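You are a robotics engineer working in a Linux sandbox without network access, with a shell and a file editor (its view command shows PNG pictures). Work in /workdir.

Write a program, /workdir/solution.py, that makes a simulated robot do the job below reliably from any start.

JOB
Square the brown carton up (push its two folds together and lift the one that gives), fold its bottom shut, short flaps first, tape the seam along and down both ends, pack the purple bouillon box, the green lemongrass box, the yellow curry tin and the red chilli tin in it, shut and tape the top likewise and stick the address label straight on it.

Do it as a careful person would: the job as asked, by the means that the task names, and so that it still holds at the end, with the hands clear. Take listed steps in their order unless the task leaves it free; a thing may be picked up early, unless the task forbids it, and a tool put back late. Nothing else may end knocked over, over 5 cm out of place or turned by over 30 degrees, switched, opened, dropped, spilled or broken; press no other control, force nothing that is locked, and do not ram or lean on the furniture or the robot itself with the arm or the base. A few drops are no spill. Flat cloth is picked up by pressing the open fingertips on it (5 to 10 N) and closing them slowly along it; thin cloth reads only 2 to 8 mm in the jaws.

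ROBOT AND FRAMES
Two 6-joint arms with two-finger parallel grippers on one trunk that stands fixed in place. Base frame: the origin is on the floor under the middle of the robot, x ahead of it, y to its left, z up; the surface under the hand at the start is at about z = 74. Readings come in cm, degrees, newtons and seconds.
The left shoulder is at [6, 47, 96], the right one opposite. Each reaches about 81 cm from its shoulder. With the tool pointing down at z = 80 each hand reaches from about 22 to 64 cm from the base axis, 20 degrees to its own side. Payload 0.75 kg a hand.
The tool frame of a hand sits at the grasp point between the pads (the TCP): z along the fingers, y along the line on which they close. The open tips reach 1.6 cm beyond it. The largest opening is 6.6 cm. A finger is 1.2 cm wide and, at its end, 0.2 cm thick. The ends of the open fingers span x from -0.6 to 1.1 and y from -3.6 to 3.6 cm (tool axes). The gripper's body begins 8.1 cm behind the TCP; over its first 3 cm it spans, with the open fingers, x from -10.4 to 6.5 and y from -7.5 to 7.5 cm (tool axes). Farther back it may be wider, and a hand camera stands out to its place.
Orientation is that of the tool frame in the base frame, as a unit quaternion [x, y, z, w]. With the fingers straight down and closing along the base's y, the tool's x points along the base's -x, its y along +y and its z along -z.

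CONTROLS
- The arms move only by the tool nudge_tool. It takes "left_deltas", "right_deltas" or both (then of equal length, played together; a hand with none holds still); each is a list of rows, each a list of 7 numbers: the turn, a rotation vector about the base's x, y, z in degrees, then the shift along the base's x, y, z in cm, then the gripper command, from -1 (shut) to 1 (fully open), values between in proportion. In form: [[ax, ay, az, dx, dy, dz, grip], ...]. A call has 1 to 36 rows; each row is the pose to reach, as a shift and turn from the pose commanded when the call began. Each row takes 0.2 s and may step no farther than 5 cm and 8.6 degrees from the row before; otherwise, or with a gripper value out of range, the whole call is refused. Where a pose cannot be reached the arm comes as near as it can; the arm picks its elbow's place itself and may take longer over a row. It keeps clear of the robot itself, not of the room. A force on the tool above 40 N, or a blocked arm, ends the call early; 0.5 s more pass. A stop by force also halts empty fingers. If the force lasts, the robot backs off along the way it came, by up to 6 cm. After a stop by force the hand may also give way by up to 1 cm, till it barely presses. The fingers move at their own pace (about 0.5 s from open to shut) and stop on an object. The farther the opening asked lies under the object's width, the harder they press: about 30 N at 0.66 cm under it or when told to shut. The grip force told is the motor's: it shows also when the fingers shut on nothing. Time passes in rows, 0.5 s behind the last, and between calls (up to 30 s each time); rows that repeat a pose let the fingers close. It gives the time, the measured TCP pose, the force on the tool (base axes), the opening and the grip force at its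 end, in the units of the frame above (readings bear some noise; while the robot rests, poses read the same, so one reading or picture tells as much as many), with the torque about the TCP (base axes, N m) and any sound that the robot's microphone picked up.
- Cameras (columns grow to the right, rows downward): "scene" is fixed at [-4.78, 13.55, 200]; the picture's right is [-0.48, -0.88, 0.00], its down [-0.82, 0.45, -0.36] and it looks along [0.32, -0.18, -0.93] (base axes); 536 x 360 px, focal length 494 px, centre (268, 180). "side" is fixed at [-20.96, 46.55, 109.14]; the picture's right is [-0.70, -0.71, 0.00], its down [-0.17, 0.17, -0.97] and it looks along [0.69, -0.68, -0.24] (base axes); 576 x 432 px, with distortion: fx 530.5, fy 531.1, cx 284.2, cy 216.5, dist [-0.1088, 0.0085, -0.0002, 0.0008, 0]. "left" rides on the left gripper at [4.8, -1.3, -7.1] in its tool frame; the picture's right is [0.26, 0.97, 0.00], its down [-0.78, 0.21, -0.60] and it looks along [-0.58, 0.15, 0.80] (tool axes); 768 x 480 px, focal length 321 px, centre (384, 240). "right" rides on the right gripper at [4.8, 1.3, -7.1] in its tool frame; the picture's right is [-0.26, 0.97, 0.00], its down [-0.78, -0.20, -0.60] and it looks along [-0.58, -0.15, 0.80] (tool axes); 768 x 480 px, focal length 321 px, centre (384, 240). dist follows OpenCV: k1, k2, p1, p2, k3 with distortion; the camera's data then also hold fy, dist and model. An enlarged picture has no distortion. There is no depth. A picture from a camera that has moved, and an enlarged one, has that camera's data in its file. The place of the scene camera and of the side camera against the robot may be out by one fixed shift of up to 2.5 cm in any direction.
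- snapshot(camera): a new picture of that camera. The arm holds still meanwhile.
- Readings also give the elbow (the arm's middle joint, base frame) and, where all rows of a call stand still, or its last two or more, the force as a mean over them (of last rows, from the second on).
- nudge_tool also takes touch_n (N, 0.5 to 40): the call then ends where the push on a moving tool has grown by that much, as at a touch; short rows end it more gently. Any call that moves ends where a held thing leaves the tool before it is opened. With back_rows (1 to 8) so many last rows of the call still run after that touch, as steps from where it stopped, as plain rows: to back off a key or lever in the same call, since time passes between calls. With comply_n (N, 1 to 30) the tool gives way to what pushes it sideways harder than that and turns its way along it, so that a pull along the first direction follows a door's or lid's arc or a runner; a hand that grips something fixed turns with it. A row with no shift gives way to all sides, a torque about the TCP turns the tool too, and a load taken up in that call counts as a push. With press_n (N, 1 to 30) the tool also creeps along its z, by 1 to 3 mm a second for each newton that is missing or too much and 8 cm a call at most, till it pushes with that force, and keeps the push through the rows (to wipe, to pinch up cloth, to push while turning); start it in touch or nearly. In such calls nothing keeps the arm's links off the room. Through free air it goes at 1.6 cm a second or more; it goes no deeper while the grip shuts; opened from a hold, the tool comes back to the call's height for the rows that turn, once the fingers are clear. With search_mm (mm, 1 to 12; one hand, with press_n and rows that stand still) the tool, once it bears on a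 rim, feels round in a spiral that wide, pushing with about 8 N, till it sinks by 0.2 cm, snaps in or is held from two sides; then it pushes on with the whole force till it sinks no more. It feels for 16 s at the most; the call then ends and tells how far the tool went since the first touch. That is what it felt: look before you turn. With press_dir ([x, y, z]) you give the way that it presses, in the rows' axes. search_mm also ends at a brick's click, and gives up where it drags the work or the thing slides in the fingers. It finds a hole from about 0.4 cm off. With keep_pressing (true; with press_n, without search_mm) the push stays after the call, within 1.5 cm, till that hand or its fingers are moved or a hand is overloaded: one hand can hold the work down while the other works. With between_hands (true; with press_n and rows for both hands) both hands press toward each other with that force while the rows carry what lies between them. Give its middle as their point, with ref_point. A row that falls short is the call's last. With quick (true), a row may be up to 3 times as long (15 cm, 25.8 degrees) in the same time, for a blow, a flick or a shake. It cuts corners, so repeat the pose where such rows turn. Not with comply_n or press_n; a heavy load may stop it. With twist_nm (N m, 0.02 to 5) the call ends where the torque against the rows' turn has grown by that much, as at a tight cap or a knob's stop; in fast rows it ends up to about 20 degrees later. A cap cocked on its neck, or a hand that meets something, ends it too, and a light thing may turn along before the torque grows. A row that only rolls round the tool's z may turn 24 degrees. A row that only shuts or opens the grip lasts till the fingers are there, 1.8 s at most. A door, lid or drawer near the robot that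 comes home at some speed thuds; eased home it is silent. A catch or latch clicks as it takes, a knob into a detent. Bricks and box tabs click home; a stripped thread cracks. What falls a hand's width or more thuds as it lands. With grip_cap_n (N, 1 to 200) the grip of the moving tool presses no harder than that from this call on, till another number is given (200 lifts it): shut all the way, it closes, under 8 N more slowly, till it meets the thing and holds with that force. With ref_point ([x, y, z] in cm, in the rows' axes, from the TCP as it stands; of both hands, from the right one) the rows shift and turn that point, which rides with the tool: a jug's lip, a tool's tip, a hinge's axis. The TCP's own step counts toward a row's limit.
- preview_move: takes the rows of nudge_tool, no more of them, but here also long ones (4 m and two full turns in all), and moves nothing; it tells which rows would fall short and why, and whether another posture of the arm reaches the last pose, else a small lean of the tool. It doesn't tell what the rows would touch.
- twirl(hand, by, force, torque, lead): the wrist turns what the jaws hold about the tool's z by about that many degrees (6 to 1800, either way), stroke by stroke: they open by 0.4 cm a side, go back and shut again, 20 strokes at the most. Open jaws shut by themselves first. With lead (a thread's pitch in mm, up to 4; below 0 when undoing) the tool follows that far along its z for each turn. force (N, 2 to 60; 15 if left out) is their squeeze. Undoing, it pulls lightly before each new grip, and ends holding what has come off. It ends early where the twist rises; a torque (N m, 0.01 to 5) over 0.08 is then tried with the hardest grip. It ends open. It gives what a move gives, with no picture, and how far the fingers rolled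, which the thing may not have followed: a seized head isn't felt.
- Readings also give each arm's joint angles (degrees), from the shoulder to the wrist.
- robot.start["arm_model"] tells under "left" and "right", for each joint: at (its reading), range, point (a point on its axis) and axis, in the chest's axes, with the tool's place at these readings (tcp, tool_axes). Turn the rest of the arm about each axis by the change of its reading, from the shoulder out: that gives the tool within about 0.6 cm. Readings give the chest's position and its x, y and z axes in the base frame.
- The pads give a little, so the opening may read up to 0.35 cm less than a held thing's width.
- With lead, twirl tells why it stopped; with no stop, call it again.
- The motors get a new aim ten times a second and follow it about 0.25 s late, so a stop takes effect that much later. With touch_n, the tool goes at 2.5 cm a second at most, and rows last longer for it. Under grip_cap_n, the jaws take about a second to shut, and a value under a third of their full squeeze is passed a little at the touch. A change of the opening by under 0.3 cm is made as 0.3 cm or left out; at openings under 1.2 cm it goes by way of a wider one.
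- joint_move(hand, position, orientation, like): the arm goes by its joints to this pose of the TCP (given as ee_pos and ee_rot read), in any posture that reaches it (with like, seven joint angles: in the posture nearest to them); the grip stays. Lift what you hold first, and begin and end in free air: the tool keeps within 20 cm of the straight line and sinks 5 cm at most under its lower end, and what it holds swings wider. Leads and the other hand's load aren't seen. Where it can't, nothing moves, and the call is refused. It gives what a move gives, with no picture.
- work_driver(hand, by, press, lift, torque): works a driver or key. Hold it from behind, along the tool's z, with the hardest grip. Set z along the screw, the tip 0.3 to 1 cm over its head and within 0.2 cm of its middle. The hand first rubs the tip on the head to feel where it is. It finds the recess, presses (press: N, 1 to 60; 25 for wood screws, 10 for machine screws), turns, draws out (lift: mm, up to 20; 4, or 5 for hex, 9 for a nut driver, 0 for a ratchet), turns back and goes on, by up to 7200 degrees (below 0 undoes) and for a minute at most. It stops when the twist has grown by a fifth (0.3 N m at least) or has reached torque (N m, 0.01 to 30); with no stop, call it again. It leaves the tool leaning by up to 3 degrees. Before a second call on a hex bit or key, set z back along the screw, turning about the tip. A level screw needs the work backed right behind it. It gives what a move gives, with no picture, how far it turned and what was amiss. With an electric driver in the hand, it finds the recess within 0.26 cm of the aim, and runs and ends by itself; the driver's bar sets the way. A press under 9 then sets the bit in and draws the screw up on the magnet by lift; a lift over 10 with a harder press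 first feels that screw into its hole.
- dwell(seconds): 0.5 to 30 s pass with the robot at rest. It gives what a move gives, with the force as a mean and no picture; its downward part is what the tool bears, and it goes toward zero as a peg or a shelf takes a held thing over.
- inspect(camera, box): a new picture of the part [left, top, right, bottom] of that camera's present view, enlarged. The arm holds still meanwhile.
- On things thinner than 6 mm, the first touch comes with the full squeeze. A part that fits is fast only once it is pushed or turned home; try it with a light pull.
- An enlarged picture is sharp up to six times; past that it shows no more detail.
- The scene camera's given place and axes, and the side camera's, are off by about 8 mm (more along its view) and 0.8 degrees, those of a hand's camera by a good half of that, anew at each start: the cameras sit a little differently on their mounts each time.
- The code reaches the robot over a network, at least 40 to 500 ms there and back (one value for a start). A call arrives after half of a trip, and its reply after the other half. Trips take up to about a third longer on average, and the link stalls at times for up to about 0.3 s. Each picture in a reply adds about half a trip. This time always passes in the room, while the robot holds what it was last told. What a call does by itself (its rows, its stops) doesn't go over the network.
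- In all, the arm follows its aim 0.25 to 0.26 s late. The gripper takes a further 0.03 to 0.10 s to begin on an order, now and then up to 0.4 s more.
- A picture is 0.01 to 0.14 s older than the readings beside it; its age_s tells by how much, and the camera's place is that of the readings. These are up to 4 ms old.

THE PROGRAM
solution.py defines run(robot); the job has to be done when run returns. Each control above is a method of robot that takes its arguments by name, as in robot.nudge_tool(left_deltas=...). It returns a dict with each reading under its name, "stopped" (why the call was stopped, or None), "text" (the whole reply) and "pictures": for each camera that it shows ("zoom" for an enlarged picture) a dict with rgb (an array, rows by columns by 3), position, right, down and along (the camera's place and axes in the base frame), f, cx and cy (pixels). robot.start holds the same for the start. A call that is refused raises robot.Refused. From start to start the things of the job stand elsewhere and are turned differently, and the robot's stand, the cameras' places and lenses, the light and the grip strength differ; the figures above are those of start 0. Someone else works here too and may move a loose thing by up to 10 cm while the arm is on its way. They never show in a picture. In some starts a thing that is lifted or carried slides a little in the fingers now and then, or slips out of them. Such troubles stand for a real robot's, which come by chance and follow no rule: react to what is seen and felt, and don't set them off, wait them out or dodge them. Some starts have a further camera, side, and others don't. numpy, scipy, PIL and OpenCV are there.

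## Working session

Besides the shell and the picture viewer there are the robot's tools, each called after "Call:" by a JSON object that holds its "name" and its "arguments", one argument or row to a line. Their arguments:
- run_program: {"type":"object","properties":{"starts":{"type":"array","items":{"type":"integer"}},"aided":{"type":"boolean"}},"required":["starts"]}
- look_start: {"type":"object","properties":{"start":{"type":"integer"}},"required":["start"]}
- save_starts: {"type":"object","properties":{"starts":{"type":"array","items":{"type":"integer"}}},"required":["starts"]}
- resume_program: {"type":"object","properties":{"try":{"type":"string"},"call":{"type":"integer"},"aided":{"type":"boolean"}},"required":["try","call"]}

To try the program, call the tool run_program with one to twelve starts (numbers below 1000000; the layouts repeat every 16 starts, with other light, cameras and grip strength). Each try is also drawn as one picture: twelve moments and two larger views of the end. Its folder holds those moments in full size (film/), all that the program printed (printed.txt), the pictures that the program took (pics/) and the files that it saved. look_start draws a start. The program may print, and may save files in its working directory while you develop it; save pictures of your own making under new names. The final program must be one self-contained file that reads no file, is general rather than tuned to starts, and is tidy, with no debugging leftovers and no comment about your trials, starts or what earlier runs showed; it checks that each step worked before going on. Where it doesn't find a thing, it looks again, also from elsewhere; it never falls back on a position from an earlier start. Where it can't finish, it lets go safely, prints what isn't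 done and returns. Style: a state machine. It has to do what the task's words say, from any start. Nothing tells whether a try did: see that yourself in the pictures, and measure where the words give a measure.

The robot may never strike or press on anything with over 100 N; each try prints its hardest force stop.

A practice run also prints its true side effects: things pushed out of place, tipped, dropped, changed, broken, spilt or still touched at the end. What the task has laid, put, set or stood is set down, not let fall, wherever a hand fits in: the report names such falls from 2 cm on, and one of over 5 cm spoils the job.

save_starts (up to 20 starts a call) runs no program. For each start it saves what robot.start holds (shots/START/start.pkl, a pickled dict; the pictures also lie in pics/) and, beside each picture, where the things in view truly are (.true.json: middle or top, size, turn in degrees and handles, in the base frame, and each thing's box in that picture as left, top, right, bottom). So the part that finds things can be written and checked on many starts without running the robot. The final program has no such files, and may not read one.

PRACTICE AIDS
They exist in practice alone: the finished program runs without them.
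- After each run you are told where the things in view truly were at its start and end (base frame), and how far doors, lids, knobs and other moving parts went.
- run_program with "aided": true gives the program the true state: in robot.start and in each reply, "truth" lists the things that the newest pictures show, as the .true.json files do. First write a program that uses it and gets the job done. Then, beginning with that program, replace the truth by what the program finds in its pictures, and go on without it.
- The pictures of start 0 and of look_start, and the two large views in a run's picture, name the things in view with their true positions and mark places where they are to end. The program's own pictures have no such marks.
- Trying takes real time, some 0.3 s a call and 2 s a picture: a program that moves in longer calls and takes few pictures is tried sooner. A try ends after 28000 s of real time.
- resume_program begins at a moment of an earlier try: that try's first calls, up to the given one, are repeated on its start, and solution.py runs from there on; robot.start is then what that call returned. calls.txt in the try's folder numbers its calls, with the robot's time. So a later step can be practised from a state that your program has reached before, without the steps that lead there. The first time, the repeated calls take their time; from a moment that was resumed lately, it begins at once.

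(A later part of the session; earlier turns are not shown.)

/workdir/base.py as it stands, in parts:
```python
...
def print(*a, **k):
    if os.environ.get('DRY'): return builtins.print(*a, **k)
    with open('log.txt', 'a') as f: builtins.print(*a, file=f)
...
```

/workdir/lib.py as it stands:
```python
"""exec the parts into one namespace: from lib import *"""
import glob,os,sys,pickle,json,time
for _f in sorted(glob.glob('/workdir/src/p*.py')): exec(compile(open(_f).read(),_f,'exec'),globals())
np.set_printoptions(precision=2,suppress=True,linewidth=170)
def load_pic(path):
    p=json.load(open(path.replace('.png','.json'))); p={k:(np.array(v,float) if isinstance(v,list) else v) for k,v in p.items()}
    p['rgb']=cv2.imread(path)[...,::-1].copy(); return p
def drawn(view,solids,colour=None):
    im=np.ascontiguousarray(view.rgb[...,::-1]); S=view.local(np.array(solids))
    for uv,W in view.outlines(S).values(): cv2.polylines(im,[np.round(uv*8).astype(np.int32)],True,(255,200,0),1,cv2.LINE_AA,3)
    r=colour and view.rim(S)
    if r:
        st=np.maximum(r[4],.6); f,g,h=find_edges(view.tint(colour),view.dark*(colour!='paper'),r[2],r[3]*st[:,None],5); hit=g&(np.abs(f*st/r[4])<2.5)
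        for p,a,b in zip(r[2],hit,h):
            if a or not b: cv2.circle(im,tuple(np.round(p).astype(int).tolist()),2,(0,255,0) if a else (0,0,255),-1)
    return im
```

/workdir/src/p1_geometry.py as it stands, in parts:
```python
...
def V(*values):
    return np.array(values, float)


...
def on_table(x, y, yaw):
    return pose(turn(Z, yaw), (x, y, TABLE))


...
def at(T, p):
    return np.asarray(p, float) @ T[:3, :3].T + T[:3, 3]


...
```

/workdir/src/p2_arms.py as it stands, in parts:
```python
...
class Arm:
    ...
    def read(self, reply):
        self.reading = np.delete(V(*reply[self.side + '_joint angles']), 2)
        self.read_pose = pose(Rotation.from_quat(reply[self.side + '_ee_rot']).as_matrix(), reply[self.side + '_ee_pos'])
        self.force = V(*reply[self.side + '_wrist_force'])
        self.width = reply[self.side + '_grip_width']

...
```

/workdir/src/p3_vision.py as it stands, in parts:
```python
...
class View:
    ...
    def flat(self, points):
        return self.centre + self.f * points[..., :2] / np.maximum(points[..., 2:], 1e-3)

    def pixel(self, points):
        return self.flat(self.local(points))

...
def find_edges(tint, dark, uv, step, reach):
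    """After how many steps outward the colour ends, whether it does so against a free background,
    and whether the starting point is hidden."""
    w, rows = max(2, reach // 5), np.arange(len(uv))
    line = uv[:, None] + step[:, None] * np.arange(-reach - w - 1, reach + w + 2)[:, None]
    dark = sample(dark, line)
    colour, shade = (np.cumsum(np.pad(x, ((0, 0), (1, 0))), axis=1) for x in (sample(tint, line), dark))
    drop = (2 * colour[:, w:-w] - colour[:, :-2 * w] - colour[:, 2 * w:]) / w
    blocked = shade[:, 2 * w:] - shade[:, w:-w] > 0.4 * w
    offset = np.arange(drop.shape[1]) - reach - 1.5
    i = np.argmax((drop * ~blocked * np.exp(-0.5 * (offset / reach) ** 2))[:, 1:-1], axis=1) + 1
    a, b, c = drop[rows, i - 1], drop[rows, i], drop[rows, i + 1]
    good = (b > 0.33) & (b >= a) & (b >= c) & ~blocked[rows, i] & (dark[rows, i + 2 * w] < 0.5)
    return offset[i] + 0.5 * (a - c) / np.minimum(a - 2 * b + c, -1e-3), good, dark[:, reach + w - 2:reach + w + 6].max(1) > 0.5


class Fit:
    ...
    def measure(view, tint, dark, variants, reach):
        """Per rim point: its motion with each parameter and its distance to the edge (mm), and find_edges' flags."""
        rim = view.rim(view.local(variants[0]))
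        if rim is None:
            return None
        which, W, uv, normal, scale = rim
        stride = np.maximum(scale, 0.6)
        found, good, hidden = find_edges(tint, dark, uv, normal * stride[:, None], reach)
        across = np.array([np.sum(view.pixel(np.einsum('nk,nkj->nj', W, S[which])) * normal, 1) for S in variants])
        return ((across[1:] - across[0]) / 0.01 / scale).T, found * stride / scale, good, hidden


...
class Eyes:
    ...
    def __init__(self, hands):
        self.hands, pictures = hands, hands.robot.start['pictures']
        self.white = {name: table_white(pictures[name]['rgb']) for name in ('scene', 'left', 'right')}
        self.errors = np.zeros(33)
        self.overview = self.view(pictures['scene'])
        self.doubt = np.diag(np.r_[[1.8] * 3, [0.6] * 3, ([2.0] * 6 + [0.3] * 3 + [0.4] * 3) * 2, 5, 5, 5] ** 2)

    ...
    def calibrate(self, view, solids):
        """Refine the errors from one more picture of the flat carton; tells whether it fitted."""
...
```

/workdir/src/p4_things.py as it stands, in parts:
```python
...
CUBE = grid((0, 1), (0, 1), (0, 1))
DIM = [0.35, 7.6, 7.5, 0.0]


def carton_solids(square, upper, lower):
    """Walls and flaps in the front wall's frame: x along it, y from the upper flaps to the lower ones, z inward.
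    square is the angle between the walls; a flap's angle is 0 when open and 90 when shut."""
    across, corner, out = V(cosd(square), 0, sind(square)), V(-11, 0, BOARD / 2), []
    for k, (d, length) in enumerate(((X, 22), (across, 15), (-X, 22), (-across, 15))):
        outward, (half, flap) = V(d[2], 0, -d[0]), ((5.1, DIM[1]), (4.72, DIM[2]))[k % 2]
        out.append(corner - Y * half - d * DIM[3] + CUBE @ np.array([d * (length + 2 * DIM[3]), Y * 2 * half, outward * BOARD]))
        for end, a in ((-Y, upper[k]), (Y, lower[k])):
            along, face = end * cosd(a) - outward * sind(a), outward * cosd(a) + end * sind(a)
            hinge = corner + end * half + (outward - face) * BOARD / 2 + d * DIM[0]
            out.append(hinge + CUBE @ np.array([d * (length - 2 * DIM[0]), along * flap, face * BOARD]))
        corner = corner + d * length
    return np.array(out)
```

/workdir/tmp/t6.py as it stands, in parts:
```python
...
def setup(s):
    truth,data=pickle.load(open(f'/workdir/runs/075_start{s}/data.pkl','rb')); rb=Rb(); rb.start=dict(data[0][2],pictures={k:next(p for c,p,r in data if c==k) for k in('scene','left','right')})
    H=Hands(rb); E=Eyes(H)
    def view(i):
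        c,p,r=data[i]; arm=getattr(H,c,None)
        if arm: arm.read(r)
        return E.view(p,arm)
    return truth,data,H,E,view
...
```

View /workdir/tmp/m.png

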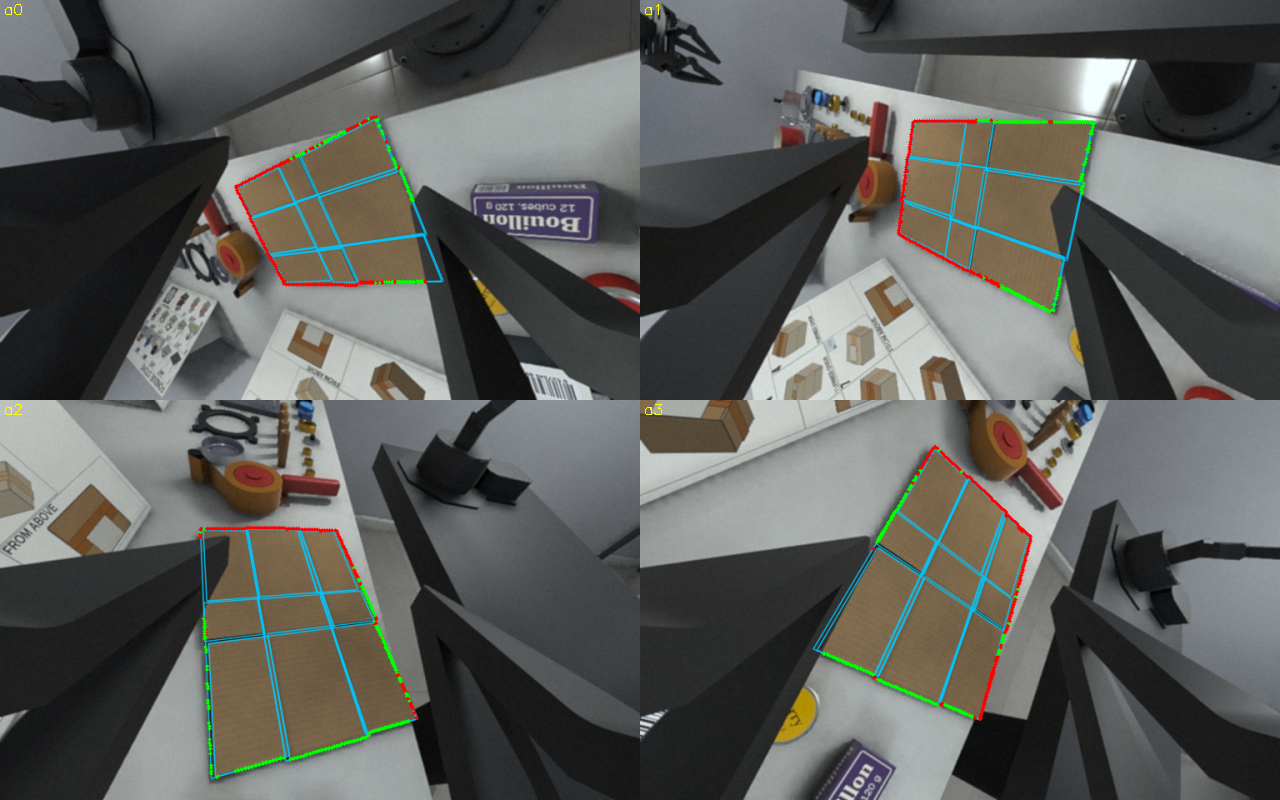

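```bash
cd /workdir
python3 - <<'E'
s=open('src/p3_vision.py').read()
s=s.replace("stride = np.maximum(scale, 0.6)","stride = np.maximum(scale, 0.9)").replace("w, rows = max(2, reach // 5)","w, rows = max(3, reach // 5)").replace("[0.3] * 3 + [0.4] * 3","[0.3, 0.3, 0.5] + [0.4] * 3")
open('src/p3_vision.py','w').write(s)
s=open('src/p4_things.py').read()
s=s.replace("DIM = [0.35, 7.6, 7.5, 0.0]\n","FLAP = 7.55\n")
s=s.replace("outward, (half, flap) = V(d[2], 0, -d[0]), ((5.1, DIM[1]), (4.72, DIM[2]))[k % 2]","outward, half = V(d[2], 0, -d[0]), (5.1, 4.72)[k % 2]")
s=s.replace(" - d * DIM[3]","").replace("d * (length + 2 * DIM[3])","d * length").replace("DIM[0]","BOARD").replace("along * flap","along * FLAP")
open('src/p4_things.py','w').write(s)
s=open('lib.py').read().replace("np.maximum(r[4],.6)","np.maximum(r[4],.9)"); open('lib.py','w').write(s)
E
cat > tmp/t8.py <<'E'
import sys; sys.path.insert(0,'/workdir/tmp')
from t6 import *
def rect(v,T,ra,rb,k,z):
    a,b=np.meshgrid(np.arange(*ra,1/k),np.arange(rb[1],rb[0],-1/k)); uv=v.pixel(at(T,np.stack([a,b,a*0+z],-1))).astype(np.float32)
    im=np.ascontiguousarray(cv2.remap(v.rgb,uv[...,0],uv[...,1],cv2.INTER_LINEAR)[...,::-1])
    for x in range(int(np.ceil(ra[0]/2))*2,ra[1],2):
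        for y in range(int(np.ceil(rb[0]/2))*2,rb[1],2): cv2.circle(im,(int((x-ra[0])*k),int((rb[1]-y)*k)),2 if x*y==0 else 1,(0,255,0),-1)
    return im
ims=[]
for s in (19,20,31):
    truth,data,H,E,view=setup(s); c=truth['brown carton']; E.errors[30:]=(*c['centre'][:2],c['yaw']); ok=[E.calibrate(view(i),flat()) for i in [1]+list(range(4,len(data)))]
    g=next(t for c,p,r in data for t in r['truth'] if t['name']=='red tape gun'); print(sum(ok),len(ok),E.errors[30:]-V(*c['centre'][:2],c['yaw']),{k:v for k,v in g.items() if k not in('box','name')},E.overview.camera[:3,3])
    T=on_table(*g['centre'][:2],g['yaw']); ims.append(np.hstack([rect(view(3),T,(-17,17),(-8,8),20,z) for z in (4.3,5.6)]))
cv2.imwrite('/workdir/tmp/m.png',np.vstack(ims))
E
python3 tmp/t8.py
```

```text
45 45 [-0.04 -0.09  0.23] {'centre': [38.2, -42.2, 76.9], 'size': [30.7, 12.5, 5.8], 'yaw': -2.0, 'tilt': 0, 'foot_top_z': [74.0, 79.8], 'handles': [[28.8, -43.6, 76.9]]} [ 25.9   11.99 173.23]
45 45 [-0.3  -0.12  0.46] {'centre': [43.6, -43.6, 76.9], 'size': [30.7, 12.5, 5.8], 'yaw': 8.0, 'tilt': 0, 'foot_top_z': [74.0, 79.8], 'handles': [[34.6, -46.6, 76.9]]} [ 21.34  22.49 172.5 ]
44 45 [ 0.42 -0.44 -0.08] {'centre': [40.3, -48.9, 76.9], 'size': [30.7, 12.5, 5.8], 'yaw': -2.0, 'tilt': 0, 'foot_top_z': [74.0, 79.8], 'handles': [[30.9, -50.4, 76.9]]} [ 66.31   3.29 175.51]
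```

View /workdir/tmp/m.png

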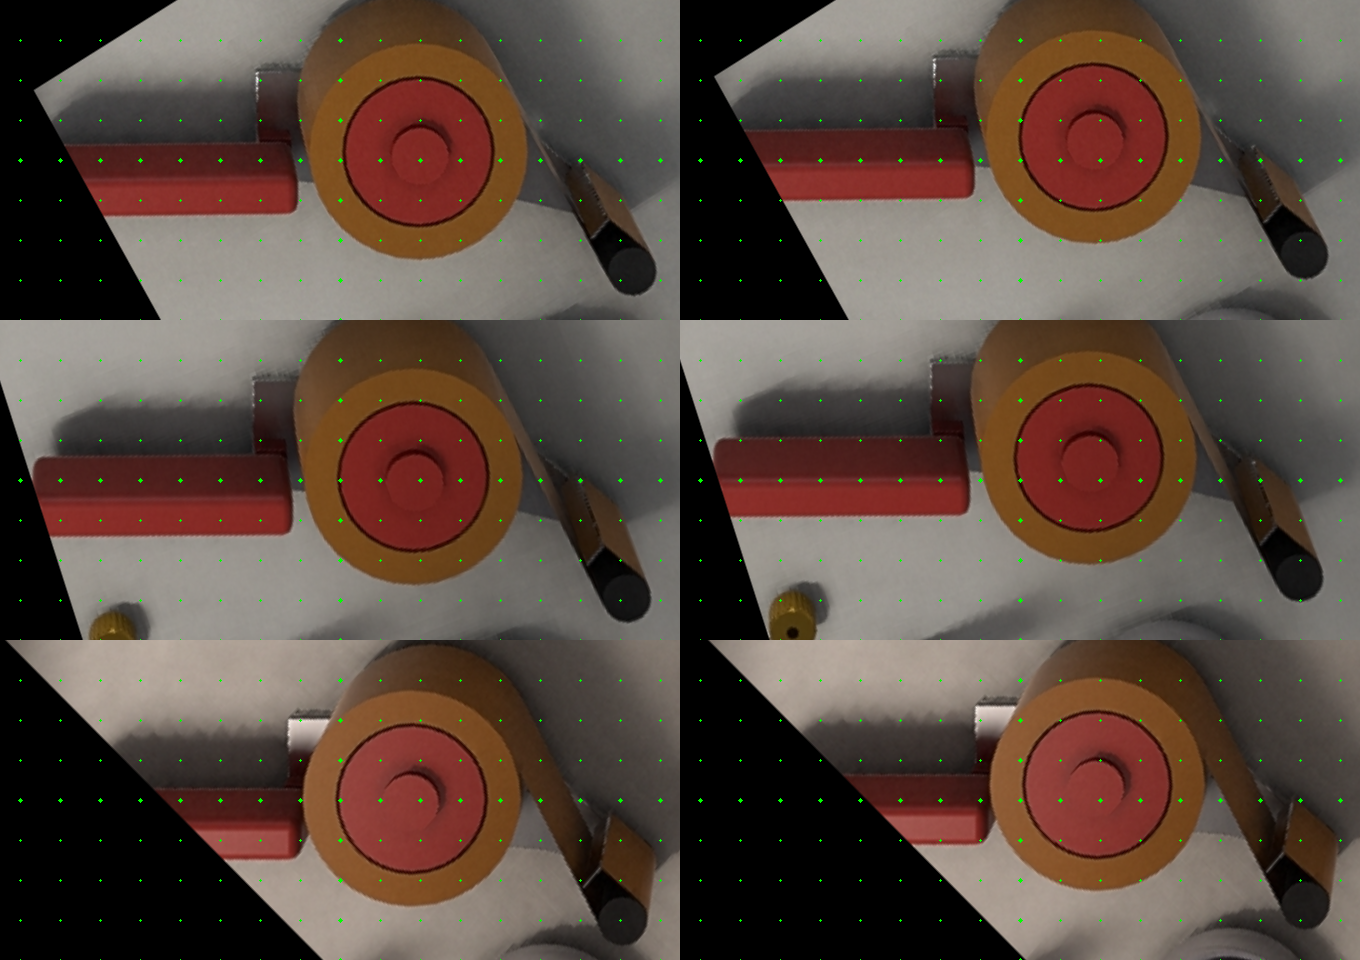

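```bash
cd /workdir && ls -la . src tmp | head -100 && cat src/p1_geometry.py
```

```text
.:
total 132
drwxr-xr-x  9 agent agent  4096 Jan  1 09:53 .
drwxr-xr-x 22 root  root   4096 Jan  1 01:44 ..
drwxr-xr-x  2 agent agent  4096 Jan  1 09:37 __pycache__
-rw-r--r--  1 agent agent 23580 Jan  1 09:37 base.py
-rw-r--r--  1 agent agent  3121 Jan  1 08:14 dry.py
-rw-r--r--  1 agent agent  9258 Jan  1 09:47 eyes.py
-rw-r--r--  1 agent agent   531 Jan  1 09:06 flip.py
-rw-r--r--  1 agent agent  1722 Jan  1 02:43 layout.py
-rw-r--r--  1 agent agent  1066 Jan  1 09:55 lib.py
-rw-r--r--  1 agent agent   800 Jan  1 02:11 mont.py
drwxr-xr-x  2 agent agent  4096 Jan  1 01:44 pics
-rw-r--r--  1 agent agent  1679 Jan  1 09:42 pnp.py
drwxr-xr-x 81 agent agent  4096 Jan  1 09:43 runs
drwxr-xr-x 18 agent agent  4096 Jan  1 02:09 shots
-rw-r--r--  1 agent agent  1397 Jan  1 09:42 solution.py
drwxr-xr-x  2 agent agent  4096 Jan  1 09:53 src
drwxr-xr-x  3 agent agent  4096 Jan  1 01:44 start0
-rw-r--r--  1 agent agent 18390 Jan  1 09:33 steps.py
drwxr-xr-x  2 agent agent  4096 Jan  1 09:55 tmp

src:
total 48
drwxr-xr-x 2 agent agent  4096 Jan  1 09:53 .
drwxr-xr-x 9 agent agent  4096 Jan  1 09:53 ..
-rw-r--r-- 1 agent agent  3849 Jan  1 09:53 p1_geometry.py
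-rw-r--r-- 1 agent agent 14922 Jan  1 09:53 p2_arms.py
-rw-r--r-- 1 agent agent 13104 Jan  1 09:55 p3_vision.py
-rw-r--r-- 1 agent agent  1163 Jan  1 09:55 p4_things.py

tmp:
total 14576
drwxr-xr-x 2 agent agent    4096 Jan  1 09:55 .
drwxr-xr-x 9 agent agent    4096 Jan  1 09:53 ..
-rw-r--r-- 1 agent agent  532139 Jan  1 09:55 a0.png
-rw-r--r-- 1 agent agent  531858 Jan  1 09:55 a1.png
-rw-r--r-- 1 agent agent  522712 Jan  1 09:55 a2.png
-rw-r--r-- 1 agent agent  534826 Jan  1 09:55 a3.png
-rw-r--r-- 1 agent agent     723 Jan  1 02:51 an1.py
-rw-r--r-- 1 agent agent  797210 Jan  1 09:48 cal.pkl
-rw-r--r-- 1 agent agent     318 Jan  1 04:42 d.py
-rw-r--r-- 1 agent agent  220201 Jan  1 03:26 layouts.png
-rw-r--r-- 1 agent agent 1122775 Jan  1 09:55 m.png
-rw-r--r-- 1 agent agent 3182677 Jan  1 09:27 m1.png
-rw-r--r-- 1 agent agent 2590499 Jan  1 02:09 sc0.png
-rw-r--r-- 1 agent agent 2493427 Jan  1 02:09 sc1.png
-rw-r--r-- 1 agent agent    5034 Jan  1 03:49 steps_pin.py
-rw-r--r-- 1 agent agent     221 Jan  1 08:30 t.py
-rw-r--r-- 1 agent agent     743 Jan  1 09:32 t1.py
-rw-r--r-- 1 agent agent    1333 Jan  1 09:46 t2.py
-rw-r--r-- 1 agent agent    1113 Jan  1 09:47 t3.py
-rw-r--r-- 1 agent agent    1746 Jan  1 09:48 t4.py
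-rw-r--r-- 1 agent agent    2061 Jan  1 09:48 t5.py
-rw-r--r-- 1 agent agent    1787 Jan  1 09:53 t6.py
-rw-r--r-- 1 agent agent    1510 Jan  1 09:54 t7.py
-rw-r--r-- 1 agent agent    1118 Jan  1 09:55 t8.py
-rw-r--r-- 1 agent agent 2315768 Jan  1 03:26 top.png
"""Erects a carton, tapes its bottom, packs it, tapes its top and labels it.

Lengths are in cm and angles in degrees; a pose is a 4 x 4 matrix in the base frame.
The job is a state machine (class Job). It first calibrates both arms and the scene
camera against the flat carton and then works from models fitted to the pictures.
"""
import cv2
import numpy as np
from scipy.spatial.transform import Rotation

X, Y, Z = np.eye(3)
TABLE = 74.0
TIP = 1.6
OPEN = 6.6


class Trouble(Exception):
    """A step did not work."""


# ------------------------------------------------------------------ geometry

def V(*values):
    return np.array(values, float)


def norm(v):
    return float(np.linalg.norm(v))


def unit(v):
    return np.asarray(v, float) / max(norm(v), 1e-9)


def sind(a):
    return np.sin(np.radians(a))


def cosd(a):
    return np.cos(np.radians(a))


def wrap(a):
    return (a + 180) % 360 - 180


def heading(a):
    return V(cosd(a), sind(a), 0)


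def bearing(v):
    return float(np.degrees(np.arctan2(v[1], v[0])))


def tilt(toward, a):
    """Straight down, swung by a toward a level direction."""
    return unit(toward) * sind(a) - Z * cosd(a)


def turn(axis, a):
    x, y, z = unit(axis)
    K = np.array([[0, -z, y], [z, 0, -x], [-y, x, 0]])
    return np.eye(3) + sind(a) * K + (1 - cosd(a)) * K @ K


def spin(v):
    return turn(v, norm(v))


def rotvec(R):
    return np.degrees(Rotation.from_matrix(R).as_rotvec())


def aim(z, x):
    """Axes with this z, and with x as near as can be to the given one."""
    z = unit(z)
    y = unit(np.cross(z, x))
    return np.column_stack([np.cross(y, z), y, z])


def pose(R=np.eye(3), p=(0, 0, 0)):
    T = np.eye(4)
    T[:3, :3], T[:3, 3] = R, p
    return T


def on_table(x, y, yaw):
    return pose(turn(Z, yaw), (x, y, TABLE))


def tip_pose(R, p, side=0.0):
    """Tool pose that puts the fingertip at tool y = side on the point p."""
    return pose(R, p - R @ V(0, side, TIP))


def nudged(x, pivot):
    """The motion by the shift x[:3] and the rotation vector x[3:6] about a pivot."""
    R = spin(x[3:6])
    return pose(R, pivot + x[:3] - R @ pivot)


def inv(T):
    return pose(T[:3, :3].T, -T[:3, :3].T @ T[:3, 3])


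def at(T, p):
    return np.asarray(p, float) @ T[:3, :3].T + T[:3, 3]


def shifted(T, d):
    return pose(T[:3, :3], T[:3, 3] + d)


def blend(A, B, t):
    return pose(spin(rotvec(B[:3, :3] @ A[:3, :3].T) * t) @ A[:3, :3], A[:3, 3] * (1 - t) + B[:3, 3] * t)


def gap(A, B):
    """Distance and angle between two poses."""
    cosine = (np.trace(B[:3, :3] @ A[:3, :3].T) - 1) / 2
    return V(norm(A[:3, 3] - B[:3, 3]), np.degrees(np.arccos(np.clip(cosine, -1, 1))))


def steps_between(A, B, cm, deg):
    return max(1, int(np.ceil(max(gap(A, B) / (cm, deg)) - 1e-6)))


def dense(poses, cm=3.0, deg=8.0):
    out = poses[:1]
    for A, B in zip(poses, poses[1:]):
        n = steps_between(A, B, cm, deg)
        out += [blend(A, B, (k + 1) / n) for k in range(n)]
    return out


def grid(x, y, z, n=2):
    """Points that fill a box; with n = 2 its corners."""
    return np.stack(np.meshgrid(*[np.linspace(*r, n) for r in (x, y, z)]), -1).reshape(-1, 3)


def drum(x, y, radius, z):
    """Corners of an upright cylinder."""
    return np.array([heading(a) * radius + (x, y, h) for a in range(0, 360, 20) for h in z])


def block(T, x, y, z):
    """An obstacle: the ranges x, y and z in the frame T."""
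    ranges = np.array([x, y, z], float)
    return inv(T @ pose(p=ranges.mean(1))), np.diff(ranges)[:, 0] / 2


def distance(blocks, points):
    """Signed distance of each point from the nearest block."""
    out = np.full(len(points), 99.0)
    for T, half in blocks:
        d = np.abs(at(T, points)) - half
        out = np.minimum(out, np.linalg.norm(np.maximum(d, 0), axis=1) + np.minimum(d.max(1), 0))
    return out
```

```bash
cd /workdir && cat src/p2_arms.py
```

```text
# ---------------------------------------------------------------------- arms

LIMITS = np.array([[-175, 175], [-104, 70], [24, 178], [-175, 175], [-105, 126], [-175, 175]], float)
UPPER_ARM, FOREARM, HAND = np.hypot(6, 30), 30.0, 20.0
ELBOW_KINK = np.degrees(np.arctan2(6, 30))
TOOL_AXES = np.column_stack([-Z, Y, X])
PARKED = V(-40, -25, 120, 0, 50, 0)
FURNITURE = [block(np.eye(4), (-50, 150), (-150, 150), (0, TABLE)),
             block(np.eye(4), (-30, 19), (-150, 150), (0, 85))]


def hand_points(sign, width):
    """Points on the fingers, their rail, the wrist, the camera and its counterpart (tool frame)."""
    fingers = [(sx * (0.55 + 0.33 * d if d < 7 else 2.0), sy * (width / 2 + y), TIP - d)
               for d in (0, 1.5, 3, 4.5, 6.4, 8.5) for sx in (1, -1) for sy in (1, -1)
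               for y in (0.07 * max(0, d - 1.5), min(2.6, 0.2 + 0.37 * d))]
    return np.vstack([fingers, grid((-3, 2.7), (-7.5, 7.5), (-11, -8.1), 4), grid((-3.5, 2), (-2.5, 2.5), (-22, -11), 3),
                      grid((4.3, 6.5), (-1.3 * sign - 1.2, -1.3 * sign + 1.2), (-9.5, -7)),
                      grid((-11.5, -5), (-2.3, 2.3), (-14, -9), 3)])


class Arm:
    """One arm. All of its poses and joint angles are true ones: the readings plus the calibrated offsets."""

    def __init__(self, hands, side):
        self.hands, self.side, self.sign = hands, side, 1 if side == 'left' else -1
        self.shoulder = V(6, 47 * self.sign, 96)
        self.offset = np.zeros(6)
        self.shapes = [hand_points(self.sign, w) for w in range(8)]
        self.held = np.zeros((0, 3))
        self.jaws = OPEN
        # Per big joint: the way it last ran, its sag and dead band, and the doubt about those two.
        self.way = np.zeros(3)
        self.slack = np.array([[0, 0.12], [-0.5, 0.65], [-0.2, 0.38]])
        self.doubt = np.array([np.diag(d) for d in ((0.05, 0.005), (0.2, 0.05), (0.2, 0.03))])

    def read(self, reply):
        self.reading = np.delete(V(*reply[self.side + '_joint angles']), 2)
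        self.read_pose = pose(Rotation.from_quat(reply[self.side + '_ee_rot']).as_matrix(), reply[self.side + '_ee_pos'])
        self.force = V(*reply[self.side + '_wrist_force'])
        self.width = reply[self.side + '_grip_width']

    def resume(self):
        """Take the present pose as the commanded one, as the robot does after a stop."""
        self.command, self.goal, self.way = self.read_pose, self.pose, np.zeros(3)

    @property
    def q(self):
        return self.reading + self.offset

    @property
    def pose(self):
        return self.correction(self.reading, self.offset) @ self.read_pose

    @property
    def tip(self):
        return at(self.pose, (0, 0, TIP))

    @property
    def lag(self):
        return self.goal[:3, 3] - self.pose[:3, 3]

    def correction(self, reading, offset):
        return self.forward(reading + offset) @ inv(self.forward(reading))

    def chain(self, q):
        """Tool pose, elbow and wrist."""
        R = turn(Z, -self.sign * q[0]) @ turn(Y, q[1])
        elbow = self.shoulder + R @ V(6, 0, 30)
        R = R @ turn(Y, q[2] - 90)
        wrist = elbow + R[:, 0] * FOREARM
        R = R @ turn(X, -self.sign * q[3]) @ turn(Y, q[4]) @ turn(X, -self.sign * q[5])
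        return pose(R @ TOOL_AXES, wrist + R[:, 0] * HAND), elbow, wrist

    def forward(self, q):
        return self.chain(q)[0]

    def postures(self, T):
        """Both wrist postures for a pose; out of reach the elbow lies beyond its limit."""
        w = T[:3, 3] - HAND * T[:3, 2] - self.shoulder
        d = np.clip(norm(w), 5, UPPER_ARM + FOREARM - 0.02)
        corner = lambda a, b, c: np.degrees(np.arccos((a * a + b * b - c * c) / (2 * a * b)))
        q1 = bearing((w[2], np.hypot(w[0], w[1]))) - corner(UPPER_ARM, d, FOREARM) - ELBOW_KINK
        q2 = 180 - corner(UPPER_ARM, FOREARM, d) + ELBOW_KINK
        R = (turn(Z, bearing(w)) @ turn(Y, q1 + q2 - 90)).T @ T[:3, :3] @ TOOL_AXES.T
        bend = np.degrees(np.arccos(np.clip(R[0, 0], -1, 1)))
        return [V(-self.sign * bearing(w), q1, q2, -self.sign * bearing((-f * R[2, 0], f * R[1, 0])), f * bend,
                  -self.sign * bearing((f * R[0, 2], f * R[0, 1]))) for f in (1, -1)]

    def margin(self, q):
        """Degrees to the nearest joint limit or to the straight wrist."""
        q = q - self.offset
        return min((q - LIMITS[:, 0]).min(), (LIMITS[:, 1] - q).min(), abs(q[4]) - 6)

    def track(self, poses, q):
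        """The joint angles that carry on from q through the poses."""
        out = []
        for T in poses:
            q = q + min((wrap(p - q) for p in self.postures(T)), key=lambda d: np.abs(d).sum())
            out.append(q)
        return out

    def plan(self, path):
        """The margin and the first joint angles of the best posture for a path."""
        poses = dense(path)
        ways = [(min(map(self.margin, self.track(poses, q))), q) for q in self.postures(path[0])]
        return max(ways, key=lambda w: min(w[0], 10) - np.abs(w[1] - self.q).sum() / 200)

    def choose(self, options, path_of):
        """Of several options the one whose path is followed best."""
        def worth(option):
            margin, q = self.plan(path_of(option))
            return min(margin, 12) - np.abs(q - self.q).sum() / 100
        return max(options, key=worth)

    def body(self, q, width=None):
        """Points on the arm and on what it holds, and their radii."""
        T, elbow, wrist = self.chain(q)
        t = np.linspace(0, 1, 8)[:, None]
        links = np.vstack([wrist + t * (elbow - wrist), wrist + t[:3] * (T[:3, 3] - wrist), elbow + t[:5] * (self.shoulder - elbow)])
        hand = np.vstack([self.shapes[int(np.clip(round(self.width if width is None else width), 0, 7))], self.held])
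        return np.vstack([at(T, hand), links]), np.r_[np.zeros(len(hand)), np.full(len(links), 3.5)]

    def lead(self, path):
        """Commands that carry the joints through their dead band onto the wanted poses."""
        track, out = self.track([self.goal] + path, self.q), []
        for before, q in zip(track, track[1:]):
            self.way = np.clip(self.way + (q - before)[:3] / 0.08, -1, 1)
            T = self.forward(q - self.offset + np.r_[self.slack[:, 0] + self.slack[:, 1] * self.way, 0, 0, 0])
            last = out[-1] if out else self.command
            out.append(blend(last, T, 1 / max(1, *gap(last, T) / (4.9, 8.4))))
        return out

    def learn(self, before):
        """Update sag and dead band from where a free move came to rest."""
        now = self.postures(self.read_pose)[0]
        miss = self.postures(self.command)[0] - now
        for j in range(3):
            h = V(1, self.way[j])
            error = miss[j] - h @ self.slack[j]
            if abs(h[1]) == 1 and (self.reading[j] - before[j]) * h[1] > 0.3 and abs(error) < 1.2:
                P = self.doubt[j] + np.diag([0.02, 0.0005])
                gain = P @ h / (h @ P @ h + 0.04)
                self.slack[j] += gain * error
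                self.doubt[j] = P - np.outer(gain, h @ P)

    def move(self, path, jaws=None, **how):
        self.hands.move({self: path}, {} if jaws is None else {self: jaws}, **how)

    def shift(self, d, **how):
        self.move(shifted(self.goal, d), **how)

    def grip(self, jaws, hold=1, **how):
        self.move(self.goal, jaws, hold=hold, loaded=True, **how)

    def settle(self, T, times=2):
        """Correct the goal until the hand truly stands at T."""
        for _ in range(times):
            error = T[:3, 3] - self.pose[:3, 3]
            if norm(error) > 0.12:
                self.shift(0.8 * error, loaded=True)

    def feel(self, d, most, step=0.35):
        """Step along d until the hand stays behind; gives its pose at the touch."""
        behind = np.clip(self.lag @ d, -0.2, 0.2)
        for _ in range(int(most / step) + 1):
            last = self.pose[:3, 3]
            self.shift(d * step, loaded=True)
            if (self.pose[:3, 3] - last) @ d < step / 2 and (self.lag @ d - behind > 0.45 or -self.force @ d > 11):
                return self.pose
        raise Trouble('felt nothing where a surface should be')

    def swing(self, q, splits=2):
        """Go to a posture by the joints."""
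        T, like = self.forward(q - self.offset), np.insert(q - self.offset, 2, 0)
        try:
            reply = self.hands.call('joint_move', hand=self.side, position=T[:3, 3].tolist(), like=like.tolist(),
                                    orientation=Rotation.from_matrix(T[:3, :3]).as_quat().tolist())
        except self.hands.robot.Refused:
            if not splits:
                raise Trouble('the arm found no way') from None
            for x in ((self.q + q) / 2, q):
                self.swing(x, splits - 1)
            return
        self.resume()
        self.doubt[:, 0, 0] += (0.02, 0.4, 0.2)
        if reply['stopped']:
            raise Trouble(reply['stopped'])
        self.command = T

    def travel(self, q):
        for x in self.hands.route(self, q):
            self.swing(x)

    def goto(self, path):
        """Go to the first pose of a path, clear of everything, in a posture that can follow the rest."""
        margin, q = self.plan(path)
        if margin < 0:
            raise Trouble(f'out of the {self.side} arm\'s reach')
        self.travel(q)


class Hands:
    """Both arms, and the obstacles that they keep clear of."""

    def __init__(self, robot):
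        self.robot, self.obstacles = robot, {}
        self.arms = self.left, self.right = Arm(self, 'left'), Arm(self, 'right')
        for arm in self.arms:
            arm.read(robot.start)
            arm.resume()

    def call(self, name, **args):
        reply = getattr(self.robot, name)(**args)
        for arm in self.arms:
            if arm.side + '_ee_pos' in reply:
                arm.read(reply)
        return reply

    def play(self, paths, jaws=None, loaded=False, carrying=False, **options):
        """One row per pose. loaded: the hands bear on something. carrying: losing a held thing is trouble."""
        n = max(map(len, paths.values()))
        padded = lambda rows: (list(rows) + [rows[-1]] * n)[:n]
        paths = {arm: padded(path) for arm, path in paths.items()}
        jaws = {arm: padded(np.atleast_1d((jaws or {}).get(arm, arm.jaws))) for arm in paths}
        first, restarts, heard = 0, 0, ''
        while first < n:
            last, rows, before = min(n, first + 36), {}, {arm: arm.reading for arm in paths}
            for arm, path in paths.items():
                C, led = arm.command, arm.lead(path[first:last])
                rows[arm.side + '_deltas'] = [
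                    np.r_[rotvec(T[:3, :3] @ C[:3, :3].T), T[:3, 3] - C[:3, 3], np.clip(2 * w / OPEN - 1, -1, 1)].tolist()
                    for T, w in zip(led, jaws[arm][first:last])]
                arm.command, arm.goal, arm.jaws = led[-1], path[last - 1], jaws[arm][last - 1]
            reply = self.call('nudge_tool', **rows, **options)
            stopped, heard = reply['stopped'], heard + reply['text']
            for arm in paths:
                if stopped or 'short' in reply['text']:
                    arm.resume()
                elif not loaded:
                    arm.learn(before[arm])
            if stopped:
                if carrying or restarts > 1 or 'held thing' not in stopped:
                    raise Trouble(stopped)
                restarts += 1
                last = min(range(first, last), key=lambda i: sum(gap(paths[arm][i], arm.pose) @ (1, 0.25) for arm in paths))
            first = last
        self.heard = heard

    def move(self, goals, jaws=None, cm=3.0, deg=6.5, hold=1, **how):
        """Straight through each hand's waypoints, all hands in step."""
        goals = {arm: [arm.goal] + (g if isinstance(g, list) else [g]) for arm, g in goals.items()}
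        for arm in jaws or {}:
            goals.setdefault(arm, [arm.goal, arm.goal])
        paths = {arm: [] for arm in goals}
        for i in range(max(map(len, goals.values())) - 1):
            legs = {arm: (g[min(i, len(g) - 1)], g[min(i + 1, len(g) - 1)]) for arm, g in goals.items()}
            n = max(steps_between(A, B, cm, deg) for A, B in legs.values())
            for arm, (A, B) in legs.items():
                paths[arm] += [blend(A, B, (k + 1) / n) for k in range(n)]
        self.play({arm: path + path[-1:] * hold for arm, path in paths.items()}, jaws, **how)

    def blocks(self, skip=()):
        return [b for name, blocks in self.obstacles.items() if name not in skip for b in blocks]

    def room(self, arm, q, skip=(), width=None):
        """Clearance of a posture from the furniture and the things."""
        points, radii = arm.body(q, width)
        return (distance(FURNITURE + self.blocks(skip), points) - radii).min()

    def route(self, arm, b, want=3.0):
        """Joint waypoints to the posture b that keep clear of everything, the other arm included."""
        other = self.left if arm is self.right else self.right
        peer, peer_radii = (x[::2] for x in other.body(other.q))
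        blocks, a = FURNITURE + self.blocks(), arm.q

        def room(q):
            points, radii = arm.body(q)
            apart = np.linalg.norm(points[::2, None] - peer, axis=2) - radii[::2, None] - peer_radii
            return min((distance(blocks, points) - radii).min(), apart.min() - 2)

        def clear(p, q, room_p, room_q):
            A, B = arm.forward(p)[:3, 3], arm.forward(q)[:3, 3]
            n = int(np.abs((q - p) * (1, 1, 1, 0.4, 0.5, 0.3)).max() / 3) + 2
            for t in sorted(np.arange(1, n) / n, key=lambda t: abs(t - 0.5)):
                x = p + (q - p) * t
                P = arm.forward(x)[:3, 3]
                if P[2] < min(A[2], B[2]) - 4 or norm(P - A - (B - A) * t) > 16:
                    return False
                if room(x) < min(want, room_p - 0.3 + 8 * t, room_q - 0.3 + 8 * (1 - t)):
                    return False
            return True

        ends = room(a), room(b)
        if clear(a, b, *ends):
            return [b]
        rng, trees = np.random.default_rng(0), ([[a]], [[b]])
        for k in range(500):
            x = a + (b - a) * rng.uniform() + rng.normal(0, (14, 12, 14, 20, 20, 20)) * (0.5 + k / 150) - (8, 12, 0, 0, 0, 0)
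            if arm.margin(x) < 4 or room(x) < want + 0.5:
                continue
            links = []
            for tree, end in zip(trees, ends):
                near = sorted(tree[1:], key=lambda way: np.abs(way[-1] - x).sum())[:3]
                links.append(next((way for way in tree[:1] + near if clear(way[-1], x, end if len(way) == 1 else 9, 9)), None))
            if all(links):
                return links[0][1:] + [x] + links[1][::-1]
            for tree, way in zip(trees, links):
                if way:
                    tree.append(way + [x])
        raise Trouble(f'no free way for the {arm.side} arm')
```

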